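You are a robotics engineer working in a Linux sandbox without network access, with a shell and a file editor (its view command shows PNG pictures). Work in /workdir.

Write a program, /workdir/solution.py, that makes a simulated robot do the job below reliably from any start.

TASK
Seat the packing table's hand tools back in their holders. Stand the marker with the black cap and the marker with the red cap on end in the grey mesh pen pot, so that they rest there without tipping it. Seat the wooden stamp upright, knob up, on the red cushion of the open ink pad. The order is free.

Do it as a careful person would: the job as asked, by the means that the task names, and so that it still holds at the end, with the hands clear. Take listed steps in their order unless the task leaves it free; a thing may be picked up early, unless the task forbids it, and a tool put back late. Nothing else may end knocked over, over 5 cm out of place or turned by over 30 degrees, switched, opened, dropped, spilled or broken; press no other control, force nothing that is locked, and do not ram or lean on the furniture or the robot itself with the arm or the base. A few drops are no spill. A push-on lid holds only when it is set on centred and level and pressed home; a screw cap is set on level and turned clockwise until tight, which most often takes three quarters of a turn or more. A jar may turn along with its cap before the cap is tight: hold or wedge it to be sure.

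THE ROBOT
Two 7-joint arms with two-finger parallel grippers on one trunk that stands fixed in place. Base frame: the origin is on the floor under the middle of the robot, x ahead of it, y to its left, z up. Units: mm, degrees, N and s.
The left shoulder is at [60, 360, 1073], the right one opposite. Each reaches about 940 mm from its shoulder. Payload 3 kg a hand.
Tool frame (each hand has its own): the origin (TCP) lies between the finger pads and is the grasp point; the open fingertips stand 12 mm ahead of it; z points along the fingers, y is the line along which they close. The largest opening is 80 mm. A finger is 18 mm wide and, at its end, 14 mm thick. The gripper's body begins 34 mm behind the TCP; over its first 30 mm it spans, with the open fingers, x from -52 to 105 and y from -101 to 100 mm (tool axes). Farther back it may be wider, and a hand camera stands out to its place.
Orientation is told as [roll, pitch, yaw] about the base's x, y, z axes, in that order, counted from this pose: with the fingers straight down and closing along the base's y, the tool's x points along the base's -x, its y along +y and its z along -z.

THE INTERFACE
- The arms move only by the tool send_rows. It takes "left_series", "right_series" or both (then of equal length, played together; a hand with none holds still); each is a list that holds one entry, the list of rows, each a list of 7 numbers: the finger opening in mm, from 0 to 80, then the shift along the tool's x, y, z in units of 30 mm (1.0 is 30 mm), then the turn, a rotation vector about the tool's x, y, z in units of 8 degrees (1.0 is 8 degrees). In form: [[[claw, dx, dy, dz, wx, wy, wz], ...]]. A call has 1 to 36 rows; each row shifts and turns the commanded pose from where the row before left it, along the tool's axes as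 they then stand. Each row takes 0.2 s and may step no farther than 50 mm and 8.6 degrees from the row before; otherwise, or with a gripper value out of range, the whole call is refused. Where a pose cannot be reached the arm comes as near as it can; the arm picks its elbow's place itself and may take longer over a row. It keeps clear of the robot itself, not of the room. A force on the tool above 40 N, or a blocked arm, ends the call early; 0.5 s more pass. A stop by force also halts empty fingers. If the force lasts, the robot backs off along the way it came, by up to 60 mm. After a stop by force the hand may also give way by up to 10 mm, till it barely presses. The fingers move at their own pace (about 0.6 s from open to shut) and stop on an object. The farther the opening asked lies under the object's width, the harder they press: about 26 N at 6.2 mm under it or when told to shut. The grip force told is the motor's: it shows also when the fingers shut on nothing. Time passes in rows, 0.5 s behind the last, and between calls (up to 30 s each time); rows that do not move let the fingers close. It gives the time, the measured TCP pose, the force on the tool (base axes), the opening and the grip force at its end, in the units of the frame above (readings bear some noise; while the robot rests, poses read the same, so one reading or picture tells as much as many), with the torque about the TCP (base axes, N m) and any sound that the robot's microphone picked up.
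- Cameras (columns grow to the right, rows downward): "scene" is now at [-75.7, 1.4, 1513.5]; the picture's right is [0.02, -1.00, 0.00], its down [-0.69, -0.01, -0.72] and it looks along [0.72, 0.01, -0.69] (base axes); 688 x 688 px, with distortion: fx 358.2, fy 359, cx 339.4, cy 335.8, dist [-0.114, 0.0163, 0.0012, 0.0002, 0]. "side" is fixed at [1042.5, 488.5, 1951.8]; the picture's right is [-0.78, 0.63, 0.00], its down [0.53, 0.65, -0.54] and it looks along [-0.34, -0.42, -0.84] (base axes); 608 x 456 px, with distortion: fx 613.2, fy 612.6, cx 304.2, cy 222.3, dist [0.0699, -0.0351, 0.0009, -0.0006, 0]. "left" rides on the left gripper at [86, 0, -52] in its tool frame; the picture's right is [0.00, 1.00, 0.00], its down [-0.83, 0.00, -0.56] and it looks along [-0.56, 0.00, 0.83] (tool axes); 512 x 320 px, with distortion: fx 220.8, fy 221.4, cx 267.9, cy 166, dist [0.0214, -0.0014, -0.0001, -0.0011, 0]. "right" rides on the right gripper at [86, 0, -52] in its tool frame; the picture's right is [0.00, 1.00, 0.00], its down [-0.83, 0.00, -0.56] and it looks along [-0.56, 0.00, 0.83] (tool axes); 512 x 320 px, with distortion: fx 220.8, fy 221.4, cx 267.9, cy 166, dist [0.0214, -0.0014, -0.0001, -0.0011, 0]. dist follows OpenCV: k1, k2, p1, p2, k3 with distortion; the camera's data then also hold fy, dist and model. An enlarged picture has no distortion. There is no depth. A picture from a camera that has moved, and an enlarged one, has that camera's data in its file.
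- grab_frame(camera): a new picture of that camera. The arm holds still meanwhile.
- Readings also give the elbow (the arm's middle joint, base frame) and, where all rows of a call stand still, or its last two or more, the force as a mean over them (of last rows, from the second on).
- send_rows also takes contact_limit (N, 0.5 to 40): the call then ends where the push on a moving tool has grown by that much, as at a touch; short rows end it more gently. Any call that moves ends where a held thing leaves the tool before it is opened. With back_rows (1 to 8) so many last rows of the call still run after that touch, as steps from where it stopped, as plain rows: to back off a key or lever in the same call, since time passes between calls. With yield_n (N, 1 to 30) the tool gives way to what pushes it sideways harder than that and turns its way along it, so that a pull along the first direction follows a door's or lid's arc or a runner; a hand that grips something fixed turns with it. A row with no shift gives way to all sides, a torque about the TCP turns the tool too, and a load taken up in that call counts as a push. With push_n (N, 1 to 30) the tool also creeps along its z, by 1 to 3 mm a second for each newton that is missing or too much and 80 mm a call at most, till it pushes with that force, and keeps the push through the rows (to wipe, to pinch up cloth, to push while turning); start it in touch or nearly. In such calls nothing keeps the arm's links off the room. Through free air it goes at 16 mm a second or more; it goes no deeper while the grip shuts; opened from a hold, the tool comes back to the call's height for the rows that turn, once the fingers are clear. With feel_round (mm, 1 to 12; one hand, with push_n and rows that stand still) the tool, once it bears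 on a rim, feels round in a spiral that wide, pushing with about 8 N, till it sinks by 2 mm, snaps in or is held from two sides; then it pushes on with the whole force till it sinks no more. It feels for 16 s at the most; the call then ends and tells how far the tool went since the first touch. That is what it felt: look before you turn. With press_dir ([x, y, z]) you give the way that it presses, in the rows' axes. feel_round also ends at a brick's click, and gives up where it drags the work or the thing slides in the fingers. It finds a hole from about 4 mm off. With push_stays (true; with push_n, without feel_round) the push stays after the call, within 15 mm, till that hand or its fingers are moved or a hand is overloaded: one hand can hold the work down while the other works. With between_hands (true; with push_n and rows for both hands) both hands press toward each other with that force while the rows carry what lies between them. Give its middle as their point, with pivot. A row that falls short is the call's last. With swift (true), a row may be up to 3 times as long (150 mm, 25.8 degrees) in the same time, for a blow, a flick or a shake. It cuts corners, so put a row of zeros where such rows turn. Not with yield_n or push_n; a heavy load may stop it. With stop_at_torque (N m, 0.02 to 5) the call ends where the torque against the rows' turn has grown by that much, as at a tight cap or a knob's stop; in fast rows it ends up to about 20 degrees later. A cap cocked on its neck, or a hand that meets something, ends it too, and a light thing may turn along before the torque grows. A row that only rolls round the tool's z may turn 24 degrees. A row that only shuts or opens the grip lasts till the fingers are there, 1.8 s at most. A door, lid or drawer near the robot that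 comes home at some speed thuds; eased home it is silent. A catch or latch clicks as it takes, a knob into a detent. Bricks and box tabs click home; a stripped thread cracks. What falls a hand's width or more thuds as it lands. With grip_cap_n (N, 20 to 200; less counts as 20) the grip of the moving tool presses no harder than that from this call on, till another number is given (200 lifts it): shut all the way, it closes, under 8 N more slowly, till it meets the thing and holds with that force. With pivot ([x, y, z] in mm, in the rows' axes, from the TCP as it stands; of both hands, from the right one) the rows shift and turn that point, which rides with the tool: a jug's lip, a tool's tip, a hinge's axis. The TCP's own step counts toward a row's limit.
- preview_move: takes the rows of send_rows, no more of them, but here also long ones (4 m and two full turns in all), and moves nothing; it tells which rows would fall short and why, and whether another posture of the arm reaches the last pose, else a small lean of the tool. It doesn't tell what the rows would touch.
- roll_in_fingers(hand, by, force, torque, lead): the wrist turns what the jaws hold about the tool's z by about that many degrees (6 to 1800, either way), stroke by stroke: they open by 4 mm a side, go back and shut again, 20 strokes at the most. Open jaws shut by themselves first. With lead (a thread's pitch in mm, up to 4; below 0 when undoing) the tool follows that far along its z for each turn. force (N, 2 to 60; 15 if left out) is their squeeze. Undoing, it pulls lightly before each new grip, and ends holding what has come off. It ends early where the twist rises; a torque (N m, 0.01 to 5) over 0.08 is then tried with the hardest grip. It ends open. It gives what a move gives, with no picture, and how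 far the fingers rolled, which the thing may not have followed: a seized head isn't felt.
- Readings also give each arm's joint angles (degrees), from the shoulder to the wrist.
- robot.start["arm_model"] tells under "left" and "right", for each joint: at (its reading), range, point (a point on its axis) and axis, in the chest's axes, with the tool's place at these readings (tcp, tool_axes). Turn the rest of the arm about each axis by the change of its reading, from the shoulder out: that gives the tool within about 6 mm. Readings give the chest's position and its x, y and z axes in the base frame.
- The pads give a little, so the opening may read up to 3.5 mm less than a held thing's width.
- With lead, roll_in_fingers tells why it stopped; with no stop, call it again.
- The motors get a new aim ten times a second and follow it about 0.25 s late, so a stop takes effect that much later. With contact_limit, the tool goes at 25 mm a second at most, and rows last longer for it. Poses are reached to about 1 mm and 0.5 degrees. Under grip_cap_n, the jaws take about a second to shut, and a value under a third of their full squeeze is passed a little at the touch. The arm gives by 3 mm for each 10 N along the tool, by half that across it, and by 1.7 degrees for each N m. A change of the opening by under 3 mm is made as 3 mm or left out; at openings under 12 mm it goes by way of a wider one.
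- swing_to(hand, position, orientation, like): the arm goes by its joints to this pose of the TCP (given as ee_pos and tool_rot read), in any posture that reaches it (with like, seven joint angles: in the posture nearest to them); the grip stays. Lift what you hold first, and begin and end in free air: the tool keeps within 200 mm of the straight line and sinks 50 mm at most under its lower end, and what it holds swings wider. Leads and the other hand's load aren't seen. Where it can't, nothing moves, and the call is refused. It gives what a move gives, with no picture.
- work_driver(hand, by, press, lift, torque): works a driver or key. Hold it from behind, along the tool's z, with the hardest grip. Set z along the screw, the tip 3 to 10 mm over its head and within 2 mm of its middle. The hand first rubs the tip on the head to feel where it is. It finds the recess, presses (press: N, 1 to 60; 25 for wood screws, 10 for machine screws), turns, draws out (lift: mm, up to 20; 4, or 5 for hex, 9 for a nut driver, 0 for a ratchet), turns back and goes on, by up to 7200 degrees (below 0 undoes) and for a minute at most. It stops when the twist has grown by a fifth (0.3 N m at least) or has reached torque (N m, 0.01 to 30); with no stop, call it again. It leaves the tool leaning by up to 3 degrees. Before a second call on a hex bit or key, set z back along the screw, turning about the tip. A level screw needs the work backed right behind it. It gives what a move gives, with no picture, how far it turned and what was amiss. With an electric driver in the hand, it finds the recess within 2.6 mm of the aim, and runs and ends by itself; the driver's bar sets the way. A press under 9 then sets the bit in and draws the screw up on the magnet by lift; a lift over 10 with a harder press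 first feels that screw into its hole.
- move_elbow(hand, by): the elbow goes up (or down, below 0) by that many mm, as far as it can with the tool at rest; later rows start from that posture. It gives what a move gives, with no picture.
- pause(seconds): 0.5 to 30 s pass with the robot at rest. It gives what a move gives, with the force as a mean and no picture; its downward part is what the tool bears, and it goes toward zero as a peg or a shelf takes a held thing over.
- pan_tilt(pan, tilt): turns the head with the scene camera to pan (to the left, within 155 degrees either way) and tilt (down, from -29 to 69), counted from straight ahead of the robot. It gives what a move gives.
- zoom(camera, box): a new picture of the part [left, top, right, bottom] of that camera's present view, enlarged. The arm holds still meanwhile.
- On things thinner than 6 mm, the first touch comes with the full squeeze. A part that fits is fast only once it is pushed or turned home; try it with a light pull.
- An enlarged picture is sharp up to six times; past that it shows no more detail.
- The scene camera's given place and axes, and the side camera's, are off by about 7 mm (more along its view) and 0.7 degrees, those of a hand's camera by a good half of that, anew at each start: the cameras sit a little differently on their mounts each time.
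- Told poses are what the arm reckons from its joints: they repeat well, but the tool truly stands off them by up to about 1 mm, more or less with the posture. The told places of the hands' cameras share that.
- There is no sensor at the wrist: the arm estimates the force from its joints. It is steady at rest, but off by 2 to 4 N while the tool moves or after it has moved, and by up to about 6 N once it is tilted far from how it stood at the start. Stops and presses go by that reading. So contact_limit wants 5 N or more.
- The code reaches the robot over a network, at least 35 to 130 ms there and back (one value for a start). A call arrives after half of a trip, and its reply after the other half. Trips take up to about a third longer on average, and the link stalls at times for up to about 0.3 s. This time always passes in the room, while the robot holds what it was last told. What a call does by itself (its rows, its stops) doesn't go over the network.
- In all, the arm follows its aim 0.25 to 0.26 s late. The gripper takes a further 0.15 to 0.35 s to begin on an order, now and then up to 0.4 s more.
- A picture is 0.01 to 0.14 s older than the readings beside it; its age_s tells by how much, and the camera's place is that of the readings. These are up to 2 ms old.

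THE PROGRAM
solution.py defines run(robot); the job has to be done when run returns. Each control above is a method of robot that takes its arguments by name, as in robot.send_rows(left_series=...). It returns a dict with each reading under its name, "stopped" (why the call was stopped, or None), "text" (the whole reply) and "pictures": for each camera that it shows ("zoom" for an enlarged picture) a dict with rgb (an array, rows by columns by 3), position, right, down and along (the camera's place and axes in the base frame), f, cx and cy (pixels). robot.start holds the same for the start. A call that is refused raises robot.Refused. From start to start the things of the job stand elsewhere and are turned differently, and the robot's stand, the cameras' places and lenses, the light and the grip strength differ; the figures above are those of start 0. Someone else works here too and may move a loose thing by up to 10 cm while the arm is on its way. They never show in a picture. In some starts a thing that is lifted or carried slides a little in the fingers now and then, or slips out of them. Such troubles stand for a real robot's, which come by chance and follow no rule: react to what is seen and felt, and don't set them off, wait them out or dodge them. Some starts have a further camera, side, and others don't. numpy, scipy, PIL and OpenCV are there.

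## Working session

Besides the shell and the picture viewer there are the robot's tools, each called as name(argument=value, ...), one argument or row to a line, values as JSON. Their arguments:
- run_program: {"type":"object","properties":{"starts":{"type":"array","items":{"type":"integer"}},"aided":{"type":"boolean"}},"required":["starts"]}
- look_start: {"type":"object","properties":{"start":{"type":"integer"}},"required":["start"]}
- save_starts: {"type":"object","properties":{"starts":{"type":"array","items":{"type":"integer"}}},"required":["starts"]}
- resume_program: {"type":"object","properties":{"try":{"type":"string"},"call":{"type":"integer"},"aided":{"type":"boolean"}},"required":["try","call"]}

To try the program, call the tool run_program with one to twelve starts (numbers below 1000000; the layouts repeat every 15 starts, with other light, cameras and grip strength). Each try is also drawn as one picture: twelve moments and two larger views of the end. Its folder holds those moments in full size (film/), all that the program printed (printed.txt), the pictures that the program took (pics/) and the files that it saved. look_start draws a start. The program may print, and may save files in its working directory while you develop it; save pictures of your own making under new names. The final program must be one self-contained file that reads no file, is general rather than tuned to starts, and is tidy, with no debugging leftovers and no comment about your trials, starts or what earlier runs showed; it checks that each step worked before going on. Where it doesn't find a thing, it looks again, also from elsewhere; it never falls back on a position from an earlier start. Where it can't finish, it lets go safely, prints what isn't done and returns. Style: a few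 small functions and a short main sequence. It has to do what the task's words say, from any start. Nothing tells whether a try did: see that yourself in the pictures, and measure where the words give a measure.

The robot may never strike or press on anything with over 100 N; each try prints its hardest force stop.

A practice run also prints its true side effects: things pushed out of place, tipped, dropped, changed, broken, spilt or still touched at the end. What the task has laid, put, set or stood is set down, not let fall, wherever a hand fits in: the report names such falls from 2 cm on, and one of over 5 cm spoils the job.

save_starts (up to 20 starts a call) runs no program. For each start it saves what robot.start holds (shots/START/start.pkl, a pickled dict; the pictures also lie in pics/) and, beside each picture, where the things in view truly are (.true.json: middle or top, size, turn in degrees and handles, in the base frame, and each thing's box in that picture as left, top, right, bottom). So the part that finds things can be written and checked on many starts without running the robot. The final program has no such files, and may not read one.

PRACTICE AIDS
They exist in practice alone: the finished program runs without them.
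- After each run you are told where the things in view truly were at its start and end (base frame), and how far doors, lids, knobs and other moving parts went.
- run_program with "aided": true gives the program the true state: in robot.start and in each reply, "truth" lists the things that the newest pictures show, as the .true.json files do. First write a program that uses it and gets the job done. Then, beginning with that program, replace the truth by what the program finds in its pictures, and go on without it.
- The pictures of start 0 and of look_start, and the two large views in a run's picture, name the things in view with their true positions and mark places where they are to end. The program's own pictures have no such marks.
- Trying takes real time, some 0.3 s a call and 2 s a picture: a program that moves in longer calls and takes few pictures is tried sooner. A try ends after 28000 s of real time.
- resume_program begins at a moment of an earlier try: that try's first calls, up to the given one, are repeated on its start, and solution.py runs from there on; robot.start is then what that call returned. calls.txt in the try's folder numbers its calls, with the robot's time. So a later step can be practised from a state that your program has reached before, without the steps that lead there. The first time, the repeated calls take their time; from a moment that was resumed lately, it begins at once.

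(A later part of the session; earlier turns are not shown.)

View /workdir/dev/a.png

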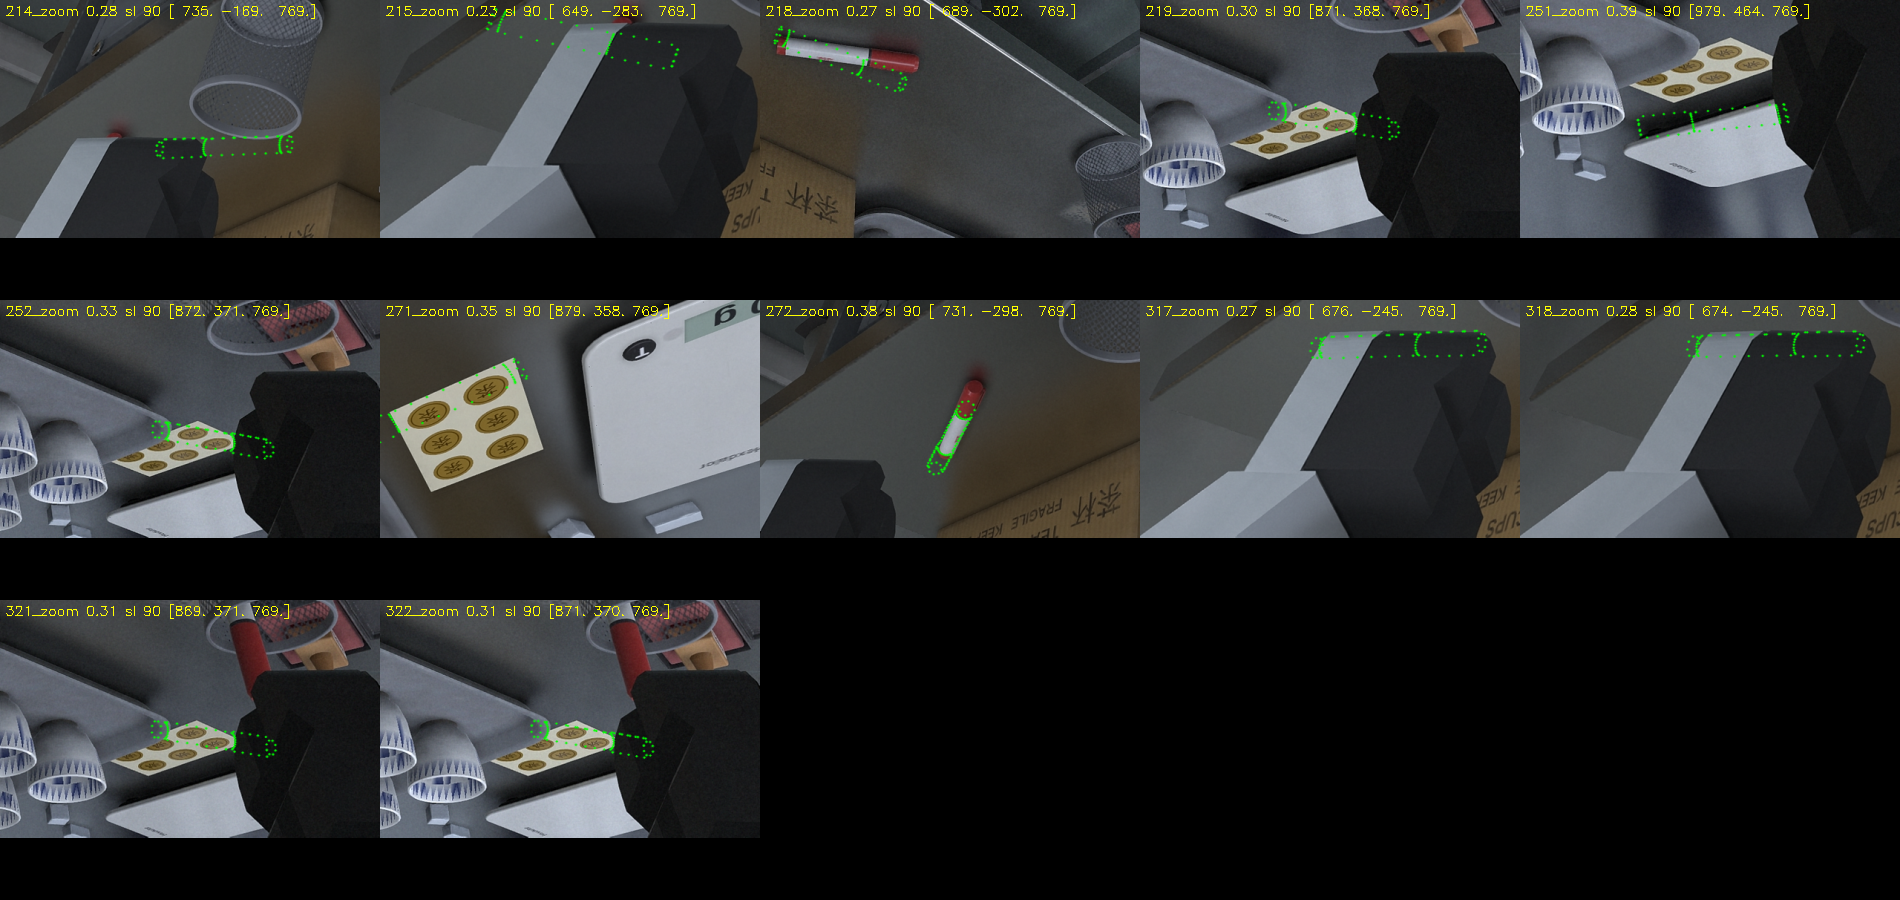

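```bash
cd /workdir; ls; ls dev; cat src/a_head.py src/b_see.py
```

```text
dev
pics
runs
shots
solution.py
src
start0
a.png
aided_007.py
b.png
base.py
c.png
cal.pkl
cal.py
chain.py
col.py
cover.py
dims.py
drops.pkl
drops.py
ed.py
exp_neck.py
exp_nudge.py
exp_tip.py
explore1.py
h.py
h2.py
h3.py
hand.py
held.pkl
held_set.py
last.py
layouts.py
lib.py
m0.png
m12.png
m18.png
m6.png
make.sh
nud.py
old
pics.py
pl.py
rec.py
replay.py
sheet.py
slips.py
stats.py
steps.sh
stuck.py
summ.py
swing.py
t1.py
t10.py
t2.py
t3.py
t4.py
t5.py
t6.py
t7.py
t8.py
t9.py
v.py
ways.py
"""Stand both markers in the pen pot and seat the stamp on the ink pad.

Poses are 4x4 matrices in the base frame, in mm. Things are found by fitting their known shapes
to camera pictures. A thing that no single grip can take to its holder is first laid down at a
handier spot; one that lies where no grip fits is first nudged into the open. After every move,
good or bad, the table is surveyed anew.
"""
import functools
import itertools

import cv2
import numpy as np
from scipy.ndimage import maximum_filter1d
from scipy.optimize import least_squares
from scipy.sparse import csr_matrix
from scipy.sparse.csgraph import dijkstra
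from scipy.spatial import KDTree
from scipy.spatial.transform import Rotation
from scipy.special import expit

TABLE = 760.0
POT_RADIUS, POT_FLOOR, POT_RIM = 40.0, 4.0, 98.0
CUSHION, CUSHION_TOP = (48.0, 29.0), 14.0       # half length and width; height
PAD = (55.0, 36.0)                              # half length and width; its lid lies beside it, along y
MARKER_HALF, MARKER_RADIUS = 67.5, 9.0          # a marker's z runs from its middle to its cap
BLOCK, BLOCK_TOP = (28.7, 16.0), 20.6           # the stamp's z runs from its face to its knob
NECK, KNOB, KNOB_RADIUS, STAMP_TOP = 40.0, 64.0, 14.3, 75.5
CARTON = (221.0, 351.0, 130.0)                  # its origin is the middle of its front foot line
CORNER = (-278.0, -205.0)                       # the table's near right corner, from the carton
MARKERS = ("red marker", "black marker")
THINGS = ("carton", "pad", "pot", "stamp", *MARKERS)
HOLDER = {"red marker": "pot", "black marker": "pot", "stamp": "pad"}
OPENING = {"red marker": 38.0, "black marker": 38.0, "stamp": 52.0}

SIDE = {"left": 1, "right": -1}
FINGERS_DOWN = np.diag([-1.0, 1.0, -1.0, 1.0])
TRAVEL = TABLE + 270                            # an empty hand clears everything at this height
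RELAY = 3.0                                     # the planning cost of putting a thing down on the way

# How well a shape must match a picture to count as clearly seen, and to count as seen at all.
CLEAR = {"fingers": 0.5, "carton": 0.25, "pad": 0.5, "pot": 0.45, "stamp": 0.42, "red marker": 0.56, "black marker": 0.56}
FAINT = {name: 0.7 * score for name, score in CLEAR.items()}


class Trouble(Exception):
    """A step did not go as planned."""


# ---------------------------------------------------------------- geometry

def stack(*columns):
    return np.stack(np.broadcast_arrays(*columns), -1).astype(float)


def grid(*axes):
    return np.array(list(itertools.product(*axes)), float)


def batches(items, size):
    return np.array_split(items, len(items) // size + 1)


def ranked(costs):
    """The indices of the finite costs, from the lowest up."""
    return zip(*np.unravel_index(np.argsort(costs, None)[:np.isfinite(costs).sum()], costs.shape))


def without(world, name):
    return {other: pose for other, pose in world.items() if other != name}


def dot(a, b):
    return np.einsum("...i,...i", a, b)


def unit(v):
    return v / np.sqrt(dot(v, v) + 1e-18)[..., None]


def heading(v):
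    return np.degrees(np.arctan2(v[..., 1], v[..., 0]))


def shift(x=0, y=0, z=0):
    offset = stack(x, y, z)
    poses = np.tile(np.eye(4), offset.shape[:-1] + (1, 1))
    poses[..., :3, 3] = offset
    return poses


def turn(x=0, y=0, z=0):
    """Poses turned by these rotation vectors, in degrees."""
    vectors = stack(x, y, z)
    poses = np.tile(np.eye(4), (vectors.size // 3, 1, 1))
    poses[:, :3, :3] = Rotation.from_rotvec(vectors.reshape(-1, 3), degrees=True).as_matrix()
    return poses.reshape(*vectors.shape[:-1], 4, 4)


def spun(poses, degrees):
    """The poses turned about the vertical through their origins."""
    origins = shift(*np.moveaxis(poses[..., :3, 3], -1, 0))
    return origins @ turn(z=degrees) @ np.linalg.inv(origins) @ poses


def swing(start, end):
    """The shortest turn from one direction to another."""
    return turn(*Rotation.align_vectors([end], [start])[0].as_rotvec(degrees=True))


def apply(poses, points):
    return np.asarray(points, float) @ np.swapaxes(poses[..., :3, :3], -1, -2) + poses[..., None, :3, 3]


def distance(poses, other):
    return np.linalg.norm(poses[..., :2, 3] - other[..., :2, 3], axis=-1)


def ring(radius, z, count=24):
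    angles = np.arange(count) * 2 * np.pi / count
    return stack(radius * np.cos(angles), radius * np.sin(angles), z)


def slant(poses):
    """The angle between the poses' z and the vertical, either way up."""
    return np.degrees(np.arccos(np.minimum(abs(poses[..., 2, 2]), 1)))


def middle_of(name, poses):
    return poses[..., :3, 3] + poses[..., :3, 2] * {"stamp": STAMP_TOP / 2, "pot": POT_RIM / 2}.get(name, 0)


def shoulder(hand):
    return np.array([60.0, 360.0 * SIDE[hand], 1073.0])


def easy_yaw(hand, tools):
    """The tool's yaw at which the wrist is in the middle of its range."""
    return heading(tools[..., :3, 3] - shoulder(hand)) - 45 * SIDE[hand]


def to_coords(hand, tools):
    """Tool poses as [x, y, z, tilt about x, tilt about y, yaw], with the yaw that the wrist can make."""
    up = -tools[..., :3, 2]
    tilt = unit(stack(-up[..., 1], up[..., 0])) * np.degrees(np.arccos(np.clip(up[..., 2:], -1, 1)))
    yaw = heading((turn(-tilt[..., 0], -tilt[..., 1]) @ tools @ FINGERS_DOWN)[..., :3, 0])
    middle = easy_yaw(hand, tools)
    return np.concatenate([tools[..., :3, 3], tilt, stack(middle + (yaw - middle + 180) % 360 - 180)], -1)


def to_pose(coords):
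    x, y, z, tilt_x, tilt_y, yaw = np.moveaxis(coords, -1, 0)
    return shift(x, y, z) @ turn(tilt_x, tilt_y) @ turn(z=yaw) @ FINGERS_DOWN


def at_height(coords, z):
    return np.array([*coords[:2], z, *coords[3:]])


def between(start, end, mm, degrees):
    """Tool coordinates from start to end, in steps no longer than mm and degrees."""
    leg = end - start
    size = max(np.linalg.norm(leg[:3]) / mm, (np.linalg.norm(leg[3:5]) + abs(leg[5])) / degrees)
    return np.linspace(start, end, int(size) + 2)


# ---------------------------------------------------------------- arms

class Arm:
    def __init__(self, robot, hand):
        self.robot, self.hand, self.state, self.claw = robot, hand, robot.start, 80.0

    @property
    def pose(self):
        roll, pitch, yaw = self.state[self.hand + "_tool_rot"]
        return shift(*self.state[self.hand + "_ee_pos"]) @ turn(z=yaw) @ turn(y=pitch) @ turn(roll) @ FINGERS_DOWN

    @property
    def coords(self):
        return to_coords(self.hand, self.pose)

    @property
    def holding(self):
        return self.claw == 0 and self.state[self.hand + "_gripper_width"] > 7

    def rows(self, way, mm, degrees):
        """Rows along straight legs through these tool coordinates."""
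        legs = [between(a, b, mm, degrees)[1:] for a, b in itertools.pairwise([self.coords, *way])]
        poses = to_pose(np.vstack([self.coords, *legs]))
        steps = np.linalg.inv(poses[:-1]) @ poses[1:]
        turns = Rotation.from_matrix(steps[:, :3, :3]).as_rotvec(degrees=True)
        return np.column_stack([np.full(len(steps), self.claw), steps[:, :3, 3] / 30, turns / 8]).tolist()

    def send(self, rows, **options):
        """Play the rows; tell why they were stopped, if they were."""
        for first in range(0, len(rows), 36):
            self.state = self.robot.send_rows(**{self.hand + "_series": [rows[first:first + 36]]}, **options)
            if self.state["stopped"]:
                return self.state["stopped"]
        return None

    def reaches(self, way):
        try:
            return "fall short" not in self.robot.preview_move(**{self.hand + "_series": [self.rows(way, 400, 30)]})["text"]
        except self.robot.Refused:
            return False

    def move(self, *way):
        stopped = self.send(self.rows(way, 35, 7))
        if stopped or abs(self.coords - way[-1]).max() > 8:
            raise Trouble(f"the {self.hand} arm did not get there: {stopped or 'out of reach'}")

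    def lower(self, end, beyond, force):
        """Line up over these coordinates and feel the way down to them, or slowly a little beyond, till a touch."""
        self.move(at_height(end, self.coords[2]))
        for height, mm in ((4, 15), (-beyond, 2)) if beyond else ((0, 15),):
            if self.send(self.rows([at_height(end, end[2] + height)], mm, 4), contact_limit=force):
                break
        if self.coords[2] > end[2] + 5 + beyond / 2 or np.linalg.norm(self.coords[:2] - end[:2]) > 8:
            raise Trouble(f"the {self.hand} hand was stopped on its way down")

    def grip(self, claw):
        self.claw = claw
        self.send([[claw, 0, 0, 0, 0, 0, 0]])

    def park(self, y=470):
        """Rise and go to a rest from which the hand's camera overlooks the table."""
        self.send(self.rows([at_height(self.coords, max(self.coords[2], TRAVEL))], 35, 7))
        self.grip(80)
        rest = [430, y * SIDE[self.hand], 1130]
        try:
            self.state = self.robot.swing_to(hand=self.hand, position=rest, orientation=[0, -12, -40 * SIDE[self.hand]],
                                             like=[-18, -30, 0, 142, 0, 60, -58])
        except self.robot.Refused:
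            self.send(self.rows([[*rest, 0, 0, -40 * SIDE[self.hand]]], 35, 7))


# ---------------------------------------------------------------- shapes as seen
# A probe is a point on an edge: its place, its surface normal, the edge's direction, the range of
# cosines between normal and line of sight in which it shows, and the way that the colour changes
# from its outer to its inner side (all zero where that depends on the background).

ANY, LIGHT, DARK = np.zeros(3), np.array([0, 1.0, 0]), np.array([-1.0, 0, 0])
RED, BROWN = np.array([1.0, -1, 0]), np.array([1.0, 1, -1.8])


def probes(points, normals, tangents, window, colour):
    return np.hstack([np.broadcast_to(part, (len(points), np.shape(part)[-1]))
                      for part in (points, normals, tangents, window, colour)])


def outline(profile, colour):
    """Probes on the outline of a turned shape with this profile of (radius, z)."""
    normals = unit(np.gradient(np.array(profile, float), axis=0)[:, ::-1] * [1, -1])
    return np.vstack([probes(ring(*point, 18), ring(*normal, 18), ANY, (-0.174, 0.174), colour)
                      for point, normal in zip(profile, normals)])


def band(radius, z, colour, least=0.2, count=24):
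    """Probes round a turned shape; their inner side is the upper one."""
    outward = ring(1, 0, count)
    return probes(ring(radius, z, count), outward, np.cross([0, 0, 1], outward), (least, 1), colour)


def border(corners, normal, colour, step):
    """Probes along a line through these corners; their inner side is on its left."""
    lines = (np.linspace(a, b, int(np.linalg.norm(b - a) / step) + 3) for a, b in itertools.pairwise(corners))
    return np.vstack([probes(line[1:-1], normal, unit(line[-1] - line[0]), (0.05, 1), colour) for line in lines])


def face(pose, x, y, colour, step):
    """Probes round a rectangle of these half sizes that faces along the pose's z."""
    return border(apply(pose, stack([x, x, -x, -x, x], [-y, y, y, -y, -y], 0)), pose[:3, 2], colour, step)


def marker_probes(cap):
    return np.vstack([outline(stack(8.3, np.linspace(-55, 13, 7)), ANY), outline(stack(9.3, np.linspace(23, 62, 5)), cap),
                      band(8.3, -60, LIGHT), band(8.3, 18, -LIGHT),
                      band(8, -MARKER_HALF, ANY, -1, 8), band(7, MARKER_HALF, ANY, -1, 8)])


def stamp_probes(colour):
    (x, y), z = BLOCK, (BLOCK_TOP - 5.5) / 2
    block = shift(z=BLOCK_TOP - z)
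    handle = [(7.6, 27), (6.4, 33), (6.2, 39), (7.2, 45), (9.4, 51), (12.5, 57), (14.3, 63), (14.2, 69), (11.6, 74)]
    return np.vstack([outline(handle, colour), band(10.5, STAMP_TOP, ANY, -1, 7), face(block @ shift(z=z), x, y, colour, 14)]
                     + [face(block @ turn(z=a) @ shift(x) @ turn(y=90), z, y, colour, 14) for a in (0, 180)]
                     + [face(block @ turn(z=a) @ shift(y=y) @ turn(-90), x, z, colour, 14) for a in (0, 180)])


FINGER = stack([-9, -9, 9, 9, 9], [42, 48, 48, 48, 41], [-6, -6, -6, 9, 9])
PROBES = {
    "fingers": np.vstack([border(pad, (1, 0, 0), DARK, 1) for pad in (FINGER, FINGER[::-1] * [1, -1, 1])]),
    "red marker": marker_probes(RED),
    "black marker": marker_probes(DARK),
    "stamp": np.vstack([stamp_probes(BROWN), stamp_probes(ANY)]),
    "pot": np.vstack([outline(stack(39.5, np.linspace(10, 90, 10)), ANY), band(POT_RADIUS, 0, ANY, 0, 48),
                      band(POT_RADIUS, POT_RIM, ANY, -1, 36), band(POT_RADIUS, POT_RIM - 4, ANY, -1, 36),
                      band(41, 8, ANY, -1, 24)]),
    "pad": np.vstack([face(shift(z=CUSHION_TOP), *np.add(CUSHION, 1.5), RED, 4), face(shift(0, 72, 6), 55, 36, ANY, 12)]),
    "carton": face(shift(z=CARTON[2] / 2) @ turn(y=-90), CARTON[2] / 2, CARTON[1] / 2, BROWN, 10),
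}
PAINT = {       # colours at heights along a thing's z
    "red marker": [((-45, -20, 5), LIGHT), ((30, 55), RED)],
    "black marker": [((-45, -20, 5), LIGHT), ((30, 55), DARK / 2)],
    "stamp": [((12, KNOB), BROWN + LIGHT / 2)],
    "pad": [((CUSHION_TOP,), RED)],
}
RESTS = {       # the ways in which a thing can rest
    "red marker": shift(z=MARKER_RADIUS) @ turn(y=90),
    "black marker": shift(z=MARKER_RADIUS) @ turn(y=90),
    "stamp": np.array([np.eye(4), shift(z=BLOCK[1]) @ turn(91), shift(z=34) @ turn(y=108)]),
}


# ---------------------------------------------------------------- fitting shapes to pictures

def project(picture, points):
    """The pixels at which the picture shows these points."""
    seen = (points - picture["position"]) @ np.transpose([picture["right"], picture["down"], picture["along"]])
    flat = seen[..., :2] / np.maximum(seen[..., 2:], 1)
    k1, k2 = picture.get("dist", (0, 0))[:2]
    r2 = np.minimum((flat ** 2).sum(-1, keepdims=True), 3)
    return flat * (1 + k1 * r2 + k2 * r2 ** 2) * picture["f"] + [picture["cx"], picture["cy"]]


def sample(image, pixels, outside=cv2.BORDER_CONSTANT):
    """The image's values at these pixels."""
    rows = np.resize(pixels.astype(np.float32), (len(pixels) // 1000 + 1, 1000, 2))
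    return cv2.remap(image, rows, None, cv2.INTER_LINEAR, None, outside).reshape(-1, image.shape[2])[:len(pixels)]


def slopes(picture, blur):
    """The steps in each colour's logarithm across and down the picture, at this blur in pixels."""
    smooth = cv2.GaussianBlur(picture["log"], (0, 0), blur)
    return [cv2.Sobel(smooth, -1, *way, scale=np.hypot(blur, 0.7) / 3.2) for way in ((1, 0), (0, 1))]


def match(picture, steps, model, poses):
    """How well the picture's edges agree with the probes at each pose: 1 at best, 0 by chance."""
    points, normals, tangents, windows, colours = np.split(model, [3, 6, 9, 11], 1)
    places, turned = apply(poses, points), np.swapaxes(poses[:, :3, :3], 1, 2)
    sights = picture["position"] - places
    facing = dot(normals @ turned, sights) / np.sqrt(dot(sights, sights))
    which, probe = shown = np.nonzero((facing >= windows[:, 0]) & (facing <= windows[:, 1]))
    outward = np.cross((tangents @ turned)[shown], sights[shown]) + (normals * ~tangents.any(1)[:, None] @ turned)[shown]
    x, y = unit(outward @ np.transpose([picture["right"], picture["down"]])).T[..., None]
    pixels = project(picture, places[shown])
    right, down = (sample(step, pixels) for step in steps)
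    across, along, colour = right * x + down * y, right * y - down * x, colours[probe]
    signed = colours.any(1)[probe]
    across = np.where(signed, -dot(across, colour), np.sqrt(dot(across, across) / 2))
    along = np.where(signed, dot(along, colour), np.sqrt(dot(along, along) / 2))
    agree = np.where(signed, across, across - along) / np.sqrt(across ** 2 + np.where(signed, 6, 1) * along ** 2 + 0.02)
    return np.bincount(which, agree, len(poses)) / np.maximum(np.bincount(which, None, len(poses)), 1)


def scale(picture, pose):
    """Pixels to the mm at this pose."""
    return picture["f"] / np.linalg.norm(pose[:3, 3] - picture["position"])


def colours_at(picture, image, poses, z):
    """The image's mean value at these heights along each pose's z."""
    spots = (project(picture, poses[:, :3, 3] + height * poses[:, :3, 2]) for height in z)
    return np.mean([sample(image, pixels, cv2.BORDER_REPLICATE) for pixels in spots], 0)


def coloured(picture, name, poses):
    """Near 1 at the poses where the stamp shows wood, or a marker its own dark cap on a light barrel; else near 0."""
    if name == "stamp":
        redness = colours_at(picture, picture["log"], poses, range(14, 70, 10)) @ RED
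        return expit(30 * (redness - 0.1)) * expit(30 * (0.55 - redness))
    cap, barrel = (colours_at(picture, picture["log"], poses, z) for z in (range(26, 60, 8), range(-50, 12, 10)))
    lightness, redness = (cap - barrel) @ LIGHT, (cap - barrel) @ RED
    return expit(-10 * (lightness + 0.25)) * expit((20 if name == "red marker" else -20) * (redness - 0.2))


def fit(picture, name, guesses, spread, about=None, pull=0.0):
    """The best match of the thing near these guesses, and its pose.

    A guess may shift and turn by the spread, about itself or in the frame about, at a cost of pull for each mm or degree.
    """
    random = np.random.default_rng(0)
    guesses = np.reshape(guesses, (-1, 4, 4))
    starts = np.resize(guesses, (max(len(guesses), 2000), 4, 4))
    frames = shift(*starts[:, :3, 3].T) if about is None else np.broadcast_to(about, starts.shape)
    starts = np.linalg.inv(frames) @ starts
    moves, brood = random.uniform(-1, 1, (len(starts), 6)) * spread, 1
    moves[:len(guesses)] = 0
    for blur, keep in zip((3.5, 3.5, 3, 2.5, 2, 1.5, 1, 1, 0.8, 0.8), (80, 50, 30, 16, 8, 4, 2, 1, 1, 1)):
        steps = slopes(picture, max(blur * min(scale(picture, guesses[0]), 1.4), 0.8))
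        poses = frames @ shift(*moves.T[:3]) @ turn(*moves.T[3:]) @ starts
        scores = np.concatenate([match(picture, steps, PROBES[name], batch) for batch in batches(poses, 300)])
        if name in HOLDER and about is None:
            scores *= coloured(picture, name, poses)
        scores -= pull * np.linalg.norm(moves, axis=1)
        fittest = scores.reshape(-1, brood).argmax(1) + np.arange(0, len(scores), brood)
        brood = 200 // keep + 10
        parents = np.repeat(fittest[np.argsort(-scores[fittest])[:keep]], brood)
        jitter = random.normal(0, 1.5 * blur, (len(parents), 6)) * (np.arange(len(parents)) % brood / brood)[:, None]
        frames, starts, moves = frames[parents], starts[parents], np.clip(moves[parents] + jitter, np.negative(spread), spread)
    return scores.max(), poses[scores.argmax()]


def resting(name, world, near):
    """Random poses in which the thing might rest on the table, on the pad or in the pot: near that pose, or anywhere."""
    random = np.random.default_rng(0)
    if near is not None:
        origin, low, high, count = shift(*near[:2, 3], TABLE), (-115, -115), (115, 115), 40000
    elif name == "carton":
        origin, low, high, count = shift(z=TABLE), (700, -520), (1050, -140), 5000
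    else:
        origin, low, high, count = world["carton"], (-320, -260), (0, 760), 200000
    x, y, yaw = random.uniform((*low, 0), (*high, 360 * (name not in ("carton", "pot"))), (count, 3)).T
    poses = origin @ shift(x, y) @ turn(z=yaw) @ np.resize(RESTS.get(name, np.eye(4)), (count, 4, 4))
    if name in HOLDER and "pad" in world:
        over_pad = (abs(apply(np.linalg.inv(world["pad"]), poses[:, :3, 3])[:, :2]) < PAD).all(1)
        poses[over_pad, 2, 3] += CUSHION_TOP
    if name in MARKERS and "pot" in world:
        foot, top = random.uniform(-29, 29, (2, 2, 20000))
        lean = np.degrees(np.arctan((top - foot) / (POT_RIM - POT_FLOOR)))
        inside = shift(*foot, POT_FLOOR) @ turn(-lean[1], lean[0]) @ shift(z=MARKER_HALF) @ turn(np.resize((0, 180), 20000))
        poses = np.vstack([poses, world["pot"] @ inside[np.maximum(np.hypot(*foot), np.hypot(*top)) < 30]])
    return poses


def locate(picture, name, world, near=None):
    """The best match of the thing at rest, near that pose or anywhere, and its pose."""
    poses = resting(name, world, near)
    size = int(70 * scale(picture, poses[0])) + 1
    contrast = picture["log"] - cv2.blur(picture["log"], (size, size))
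    hints = sum((colours_at(picture, contrast, poses, z) @ paint for z, paint in PAINT.get(name, ())), np.zeros(len(poses)))
    hints[abs(project(picture, poses[:, :3, 3]) / picture["rgb"].shape[1::-1] - 0.5).max(1) > 0.5] = -np.inf
    guesses = poses[np.argsort(-hints, kind="stable")[:5000 if near is None else 2500]]
    if near is not None:
        x, y, yaw = grid(range(-15, 16, 5), range(-15, 16, 5), (0,) if name in ("carton", "pot") else (-8, 0, 8)).T
        guesses = np.vstack([shift(x, y) @ spun(near, yaw), guesses])
    return fit(picture, name, guesses, (14, 14, 0, 0, 0, {"carton": 2, "pot": 0}.get(name, 20)))


# ---------------------------------------------------------------- cameras

def corrected(picture, fix):
    """The picture with its camera shifted and turned by this fix, in its own axes."""
    axes = np.array([picture["right"], picture["down"], picture["along"]])
    right, down, along = turn(*fix[3:])[:3, :3].T @ axes
    return dict(picture, position=picture["position"] + fix[:3] @ axes, right=right, down=down, along=along)


class Eyes:
    """The cameras, each corrected for the way it sits on its mount."""

    def __init__(self, robot):
        self.robot, self.fixes = robot, {camera: np.zeros(6) for camera in ("scene", *SIDE)}

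    def develop(self, camera, picture):
        return corrected(dict(picture, camera=camera, log=np.log(picture["rgb"].astype(np.float32) + 12)), self.fixes[camera])

    def frame(self, camera):
        return self.develop(camera, self.robot.grab_frame(camera=camera)["pictures"][camera])

    def zoom(self, frame, point, radius):
        """An enlarged picture of what lies within the radius of this point."""
        size, half = np.array(frame["rgb"].shape[1::-1]), radius * scale(frame, shift(*point))
        middle = np.clip(project(frame, np.asarray(point)), 0, size)
        box = np.clip([middle - half, middle + half], 0, size).ravel().tolist()
        return self.develop(frame["camera"], self.robot.zoom(camera=frame["camera"], box=box)["pictures"]["zoom"])

    def calibrate(self, frame, seen, true, error):
        """Correct the frame's camera, to which these true points seem to be at the seen ones, give or take the error."""
        def misfit(fix):
            pixels = project(corrected(frame, fix), true) - project(frame, seen)
            return np.append(pixels / scale(frame, shift(*seen[0])) / error, fix / [7, 7, 7, 0.7, 0.7, 0.7])
        self.fixes[frame["camera"]] += least_squares(misfit, np.zeros(6), loss="soft_l1").x


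def calibrate_hand(eyes, arm):
    """Correct a hand's camera by where it shows the open fingers."""
    frame, corners = eyes.frame(arm.hand), np.vstack([FINGER, FINGER * [1, -1, 1]])
    score, seen = fit(frame, "fingers", arm.pose, (16, 16, 16, 0, 0, 0), arm.pose)
    if score > CLEAR["fingers"]:
        eyes.calibrate(frame, apply(seen, corners), apply(arm.pose, corners), 0.3)


def calibrate_head(eyes, arms, world):
    """Correct the head's camera by where the hands' cameras show, from near by, the things that it found."""
    seen, true = [], []
    for hand, arm in arms.items():
        for name, pose in without(world, "carton").items():
            if pose[1, 3] * SIDE[hand] > 0:
                arm.send(arm.rows([[pose[0, 3] - 150, pose[1, 3], TRAVEL, 0, 0, 0]], 40, 7))
                score, found = fit(eyes.frame(hand), name, pose, (50, 50, 0, 0, 0, 4))
                if score > CLEAR[name]:
                    seen.append(pose[:3, 3])
                    true.append(found[:3, 3])
        arm.park()
    if seen:
        eyes.calibrate(eyes.frame("scene"), np.array(seen), np.array(true), 2)


def sightings(eyes, view, name, world, last):
    """Matches of the thing in enlarged pictures: where it last was, then where the camera's overview suggests."""
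    frame, overview = view
    for near in (last, None):
        if near is None:
            near = locate(overview, name, world)[1]
        yield locate(eyes.zoom(frame, middle_of(name, near), 300 if name == "carton" else 130), name, world, near)


def survey(eyes, before, cameras=("scene", *SIDE)):
    """Find all things anew, each with one camera after another till it shows clearly."""
    @functools.cache
    def view(camera):
        frame = eyes.frame(camera)
        return frame, eyes.zoom(frame, (720, -100, TABLE), 560)

    world = {}
    for name in THINGS:
        best = (FAINT[name], None)
        for sighting in (s for camera in cameras for s in sightings(eyes, view(camera), name, world, before.get(name))):
            best = max(best, sighting, key=lambda s: s[0])
            if best[0] > CLEAR[name]:
                break
        if best[1] is not None:
            world[name] = best[1]
        elif name == "carton":
            break
    return world


def look(eyes, arm, name, world, tool, tolerance):
    """Refresh the thing's pose from the hand's camera, and return the tool's pose moved along with its axis."""
    picture, expected = eyes.frame(arm.hand), world[name]
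    score, seen = locate(picture, name, world, expected)
    if name == "stamp" and slant(seen) > 20:        # it may have fallen onto something
        tilted = fit(picture, name, seen, np.full(6, 20), pull=0.003)
        score, seen = tilted if tilted[0] > score + 0.08 else (score, seen)
    moved = shift(*seen[:3, 3]) @ swing(expected[:3, 2], seen[:3, 2]) @ shift(*-expected[:3, 3]) @ tool
    turned = np.degrees(np.linalg.norm(seen[:3, 2] - expected[:3, 2]))
    if score < FAINT[name] / 2 or max(distance(moved, tool), turned) > tolerance:
        raise Trouble(f"the {name} is not where it was")
    world[name] = seen
    return moved


def check_holder(eyes, name, world):
    """Make sure that the head's camera does not show the holder elsewhere."""
    score, seen = locate(eyes.zoom(eyes.frame("scene"), middle_of(name, world[name]), 160), name, world, world[name])
    if score > CLEAR[name] and distance(seen, world[name]) > 15:
        world[name] = seen
        raise Trouble(f"the {name} has been moved")


def in_hand(eyes, arm, name, held):
    """The held thing's pose in the tool's frame; it may have slid and swung between the fingers."""
    pivot = held[:3, 3] - held[:3, 2] * (held[:3, 3] @ held[:3, 2])
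    about = arm.pose @ shift(*pivot) @ turn(y=np.degrees(np.arctan2(held[0, 2], held[2, 2])))
    spread = (4, 2, 6, 5, 30, 10) if name == "stamp" else (3, 2, 20, 4, 45, 0)
    picture = eyes.frame(arm.hand)
    picture["log"][:5] = picture["log"][5]          # the camera's housing shows in the top rows
    return np.linalg.inv(arm.pose) @ fit(picture, name, arm.pose @ held, spread, about, 0.003)[1]
```

```bash
cd /workdir; cat src/d_steps.py; cat src/z_dev.py
```

```text
# ---------------------------------------------------------------- handling

def take(eyes, arm, name, world, pick):
    """Look at the thing from ever closer and grip it; return its pose in the tool's frame."""
    arm.claw, tool, hand = OPENING[name], to_pose(pick), hand_points(OPENING[name])
    hover = np.append(middle_of(name, world[name]) - 140 * tool[:3, 2], pick[3:])
    hover[2] = max(hover[2], *clearance(between(pick, hover, 20, 5), hand, world, 15))
    arm.move(at_height(pick, TRAVEL), hover)
    for height, tolerance in ((40, 30), (0, 15)):
        tool = look(eyes, arm, name, world, tool, tolerance)
        if np.isinf(crowding(tool[None], hand, without(world, name))):
            raise Trouble(f"there is no room for the hand at the {name}")
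        arm.lower(to_coords(arm.hand, shift(z=height) @ tool), 0, 8)
    held = np.linalg.inv(arm.pose) @ world[name]
    arm.grip(0)
    if not arm.holding:
        raise Trouble(f"the fingers missed the {name}")
    return swing(held[:3, 2], held[:3, 2] * [1, 0, 1]) @ held


def choose_place(arm, name, others, held, near, final):
    """The best tool coordinates, like the near ones, that bring the held thing to a seat or to a free spot."""
    targets, costs = (seats if final else spots)(name, others)
    places = targets @ np.linalg.inv(held)
    coords = to_coords(arm.hand, places)
    costs = costs + abs(coords - near) @ [0.02, 0.02, 0, 0.03, 0.03, 0.03]
    costs += effort([arm.hand], OPENING[name], shift(z=3) @ places, others)[0]
    if not np.isfinite(costs).any():
        raise Trouble(f"there is no place for the {name} as it is held")
    return coords[costs.argmin()]


def carry(arm, name, others, held, end):
    """Take the held thing to above these tool coordinates."""
    arm.move(*route(arm.hand, name, others, held, arm.coords, end))
    if not arm.holding:
        raise Trouble(f"the {name} slipped out")


def deliver(eyes, arm, name, others, held, place, final):
    """Carry the held thing over, refresh its pose in the hand, check where its holder is, and set it down."""
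    place = choose_place(arm, name, others, held, place, final)
    carry(arm, name, others, held, place)
    if slant(to_pose(place) @ held) < 45:
        held[:] = in_hand(eyes, arm, name, held)
        place = choose_place(arm, name, others, held, place, final)
        carry(arm, name, others, held, place)
    if final:
        check_holder(eyes, HOLDER[name], others)
    arm.lower(place, 15, 6)


def put(eyes, arm, name, world, held, place, final):
    """Set the held thing down at its place, or else on a free spot, and let go."""
    others = without(world, name)
    for to_holder in 3 * [final] + 2 * [False]:
        try:
            deliver(eyes, arm, name, others, held, place, to_holder)
            break
        except Trouble as trouble:
            arm.grip(0)
            if not arm.holding:
                raise Trouble(f"the {name} slipped out") from trouble
            print(f"Setting the {name} down anew: {trouble}")
    else:
        arm.send(arm.rows([at_height(arm.coords, TABLE)], 15, 4), contact_limit=6)
    world.update(others, **{name: arm.pose @ held})
    arm.grip(OPENING[name])


def nudge(arm, start, end):
    """Push gently along the table with the shut fingers."""
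    arm.claw = 0
    arm.move(at_height(start, TRAVEL), at_height(start, TABLE + 170))
    arm.lower(start, 0, 8)
    arm.send(arm.rows([end], 10, 4), contact_limit=8)


def attempt(eyes, world, used, name, arm, start, end, aim):
    """Carry out one step, as far as it goes. The arm ends parked."""
    used[name].append(to_pose(start))
    try:
        if aim == "nudge":
            nudge(arm, start, end)
        else:
            put(eyes, arm, name, world, take(eyes, arm, name, world, start), end, aim == "seat")
    except Trouble as trouble:
        print(f"Looking again: {trouble}")
    arm.park()


def examine(eyes, arms, before):
    """Survey the table; if a thing is missing, once more with the hands' cameras elsewhere."""
    world = survey(eyes, before)
    if len(world) < len(THINGS):
        for arm in arms.values():
            arm.park(250)
        world = {**survey(eyes, {**before, **world}), **world}
        for arm in arms.values():
            arm.park()
    return world


def run(robot):
    arms, eyes, used = {hand: Arm(robot, hand) for hand in SIDE}, Eyes(robot), {name: [] for name in HOLDER}
    robot.pan_tilt(pan=-5, tilt=43)
    for arm in arms.values():
        arm.park()
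        calibrate_hand(eyes, arm)
    world = survey(eyes, {}, ["scene"])
    calibrate_head(eyes, arms, world)
    world = examine(eyes, arms, world)
    for _ in range(24):
        step = next_step(arms, world, used)
        if not step:
            break
        attempt(eyes, world, used, *step)
        world = examine(eyes, arms, world)
    undone = [f"the {name} is not seen in the {holder}" for name, holder in HOLDER.items() if not in_holder(name, world)]
    print("Not done: " + "; ".join(undone) if undone else "Done: both markers stand in the pot and the stamp sits on the pad.")


# ---------------------------------------------------------------- DEV ONLY
import pickle, time, builtins
np.set_printoptions(suppress=True, linewidth=200, precision=0)
REC, DEV = [], {"truth": [], "t0": time.time()}
LOGF = open("log.txt", "w")
def LOG(*a):
    builtins.print(*a, file=LOGF, flush=True)
def print(*a):
    LOG("PRINT", *a); builtins.print(*a)

class Spy:
    def __init__(self, robot): self._r = robot
    def __getattr__(self, k):
        f = getattr(self._r, k)
        if k in ("start", "Refused"): return f
        def g(**kw):
            r = f(**kw)
            DEV["last"] = r
            if r.get("truth"): DEV["truth"] = r["truth"]
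            if k == "preview_move" and "fall short" in r["text"]: LOG("  preview", r["text"][:200].replace("\n", " "))
            if k in ("send_rows", "swing_to"):
                h = kw.get("hand") or ("left" if "left_series" in kw else "right")
                LOG("  ", k, h, len(kw.get(h + "_series", [[]])[0]), kw.get("contact_limit", ""), "t", r["time_s"], r[h + "_ee_pos"], r[h + "_tool_rot"], "w", r[h + "_gripper_width"],
                    np.array(r[h + "_joint angles"]), (r["stopped"] or "")[:90], r.get("sound") or "")
            return r
        return g

_develop = Eyes.develop
def develop(self, camera, picture):
    p = _develop(self, camera, picture)
    q = {k: v for k, v in p.items() if k != "log"}; q["rgb"] = cv2.imencode(".jpg", p["rgb"], [1, 97, cv2.IMWRITE_JPEG_SAMPLING_FACTOR, cv2.IMWRITE_JPEG_SAMPLING_FACTOR_444])[1]
    p["id"] = len(REC); REC.append(dict(picture=q, camera=camera, truth=DEV["last"].get("truth", []), fits=[], time=DEV["last"].get("time_s")))
    return p
Eyes.develop = develop

_fit = fit
def fit(picture, name, guesses, spread, about=None, pull=0.0):
    score, pose = _fit(picture, name, guesses, spread, about, pull)
    r = REC[picture["id"]]; r["fits"].append(dict(name=name, score=score, pose=pose, guess=np.reshape(guesses, (-1, 4, 4))[0], about=about))
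    key = {"pot": "pen pot", "pad": "ink pad", "stamp": "inspection stamp", "red marker": "marker pen", "black marker": "marker pen"}.get(name)
    ts = [np.array(t.get("top", t.get("centre"))) for t in r["truth"] if t["name"] == key and ("top" if name == "pad" else "centre") in t]
    mid = middle_of(name, pose) + ([0, 0, 14] if name == "pad" else 0)
    err = min((mid - t for t in ts), key=np.linalg.norm) if ts else ""
    LOG(f"    fit #{picture['id']} {picture['camera']} f={picture['f']:.0f} {name}{' HELD' if about is not None else ''} {score:.2f}", mid, f"slant {slant(pose):.0f}", "err", err)
    return score, pose

_attempt = attempt
def attempt(eyes, world, used, name, arm, grip, place, aim):
    LOG("PRINT STEP", name, arm.hand, {"seat": "final", "lay": "relay"}.get(aim, aim), grip, place)
    builtins.print(name, arm.hand, aim, end="; ")
    _attempt(eyes, world, used, name, arm, grip, place, aim)
_survey = survey
def survey(eyes, *a):
    w = _survey(eyes, *a); LOG("SURVEY", {k: (middle_of(k, v).round().tolist(), round(slant(v))) for k, v in w.items()}, "real", round(time.time() - DEV["t0"]))
    return w
_run = run
def run(robot):
    try:
        _run(Spy(robot))
    finally:
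        pickle.dump(REC, open("rec.pkl", "wb"))
```

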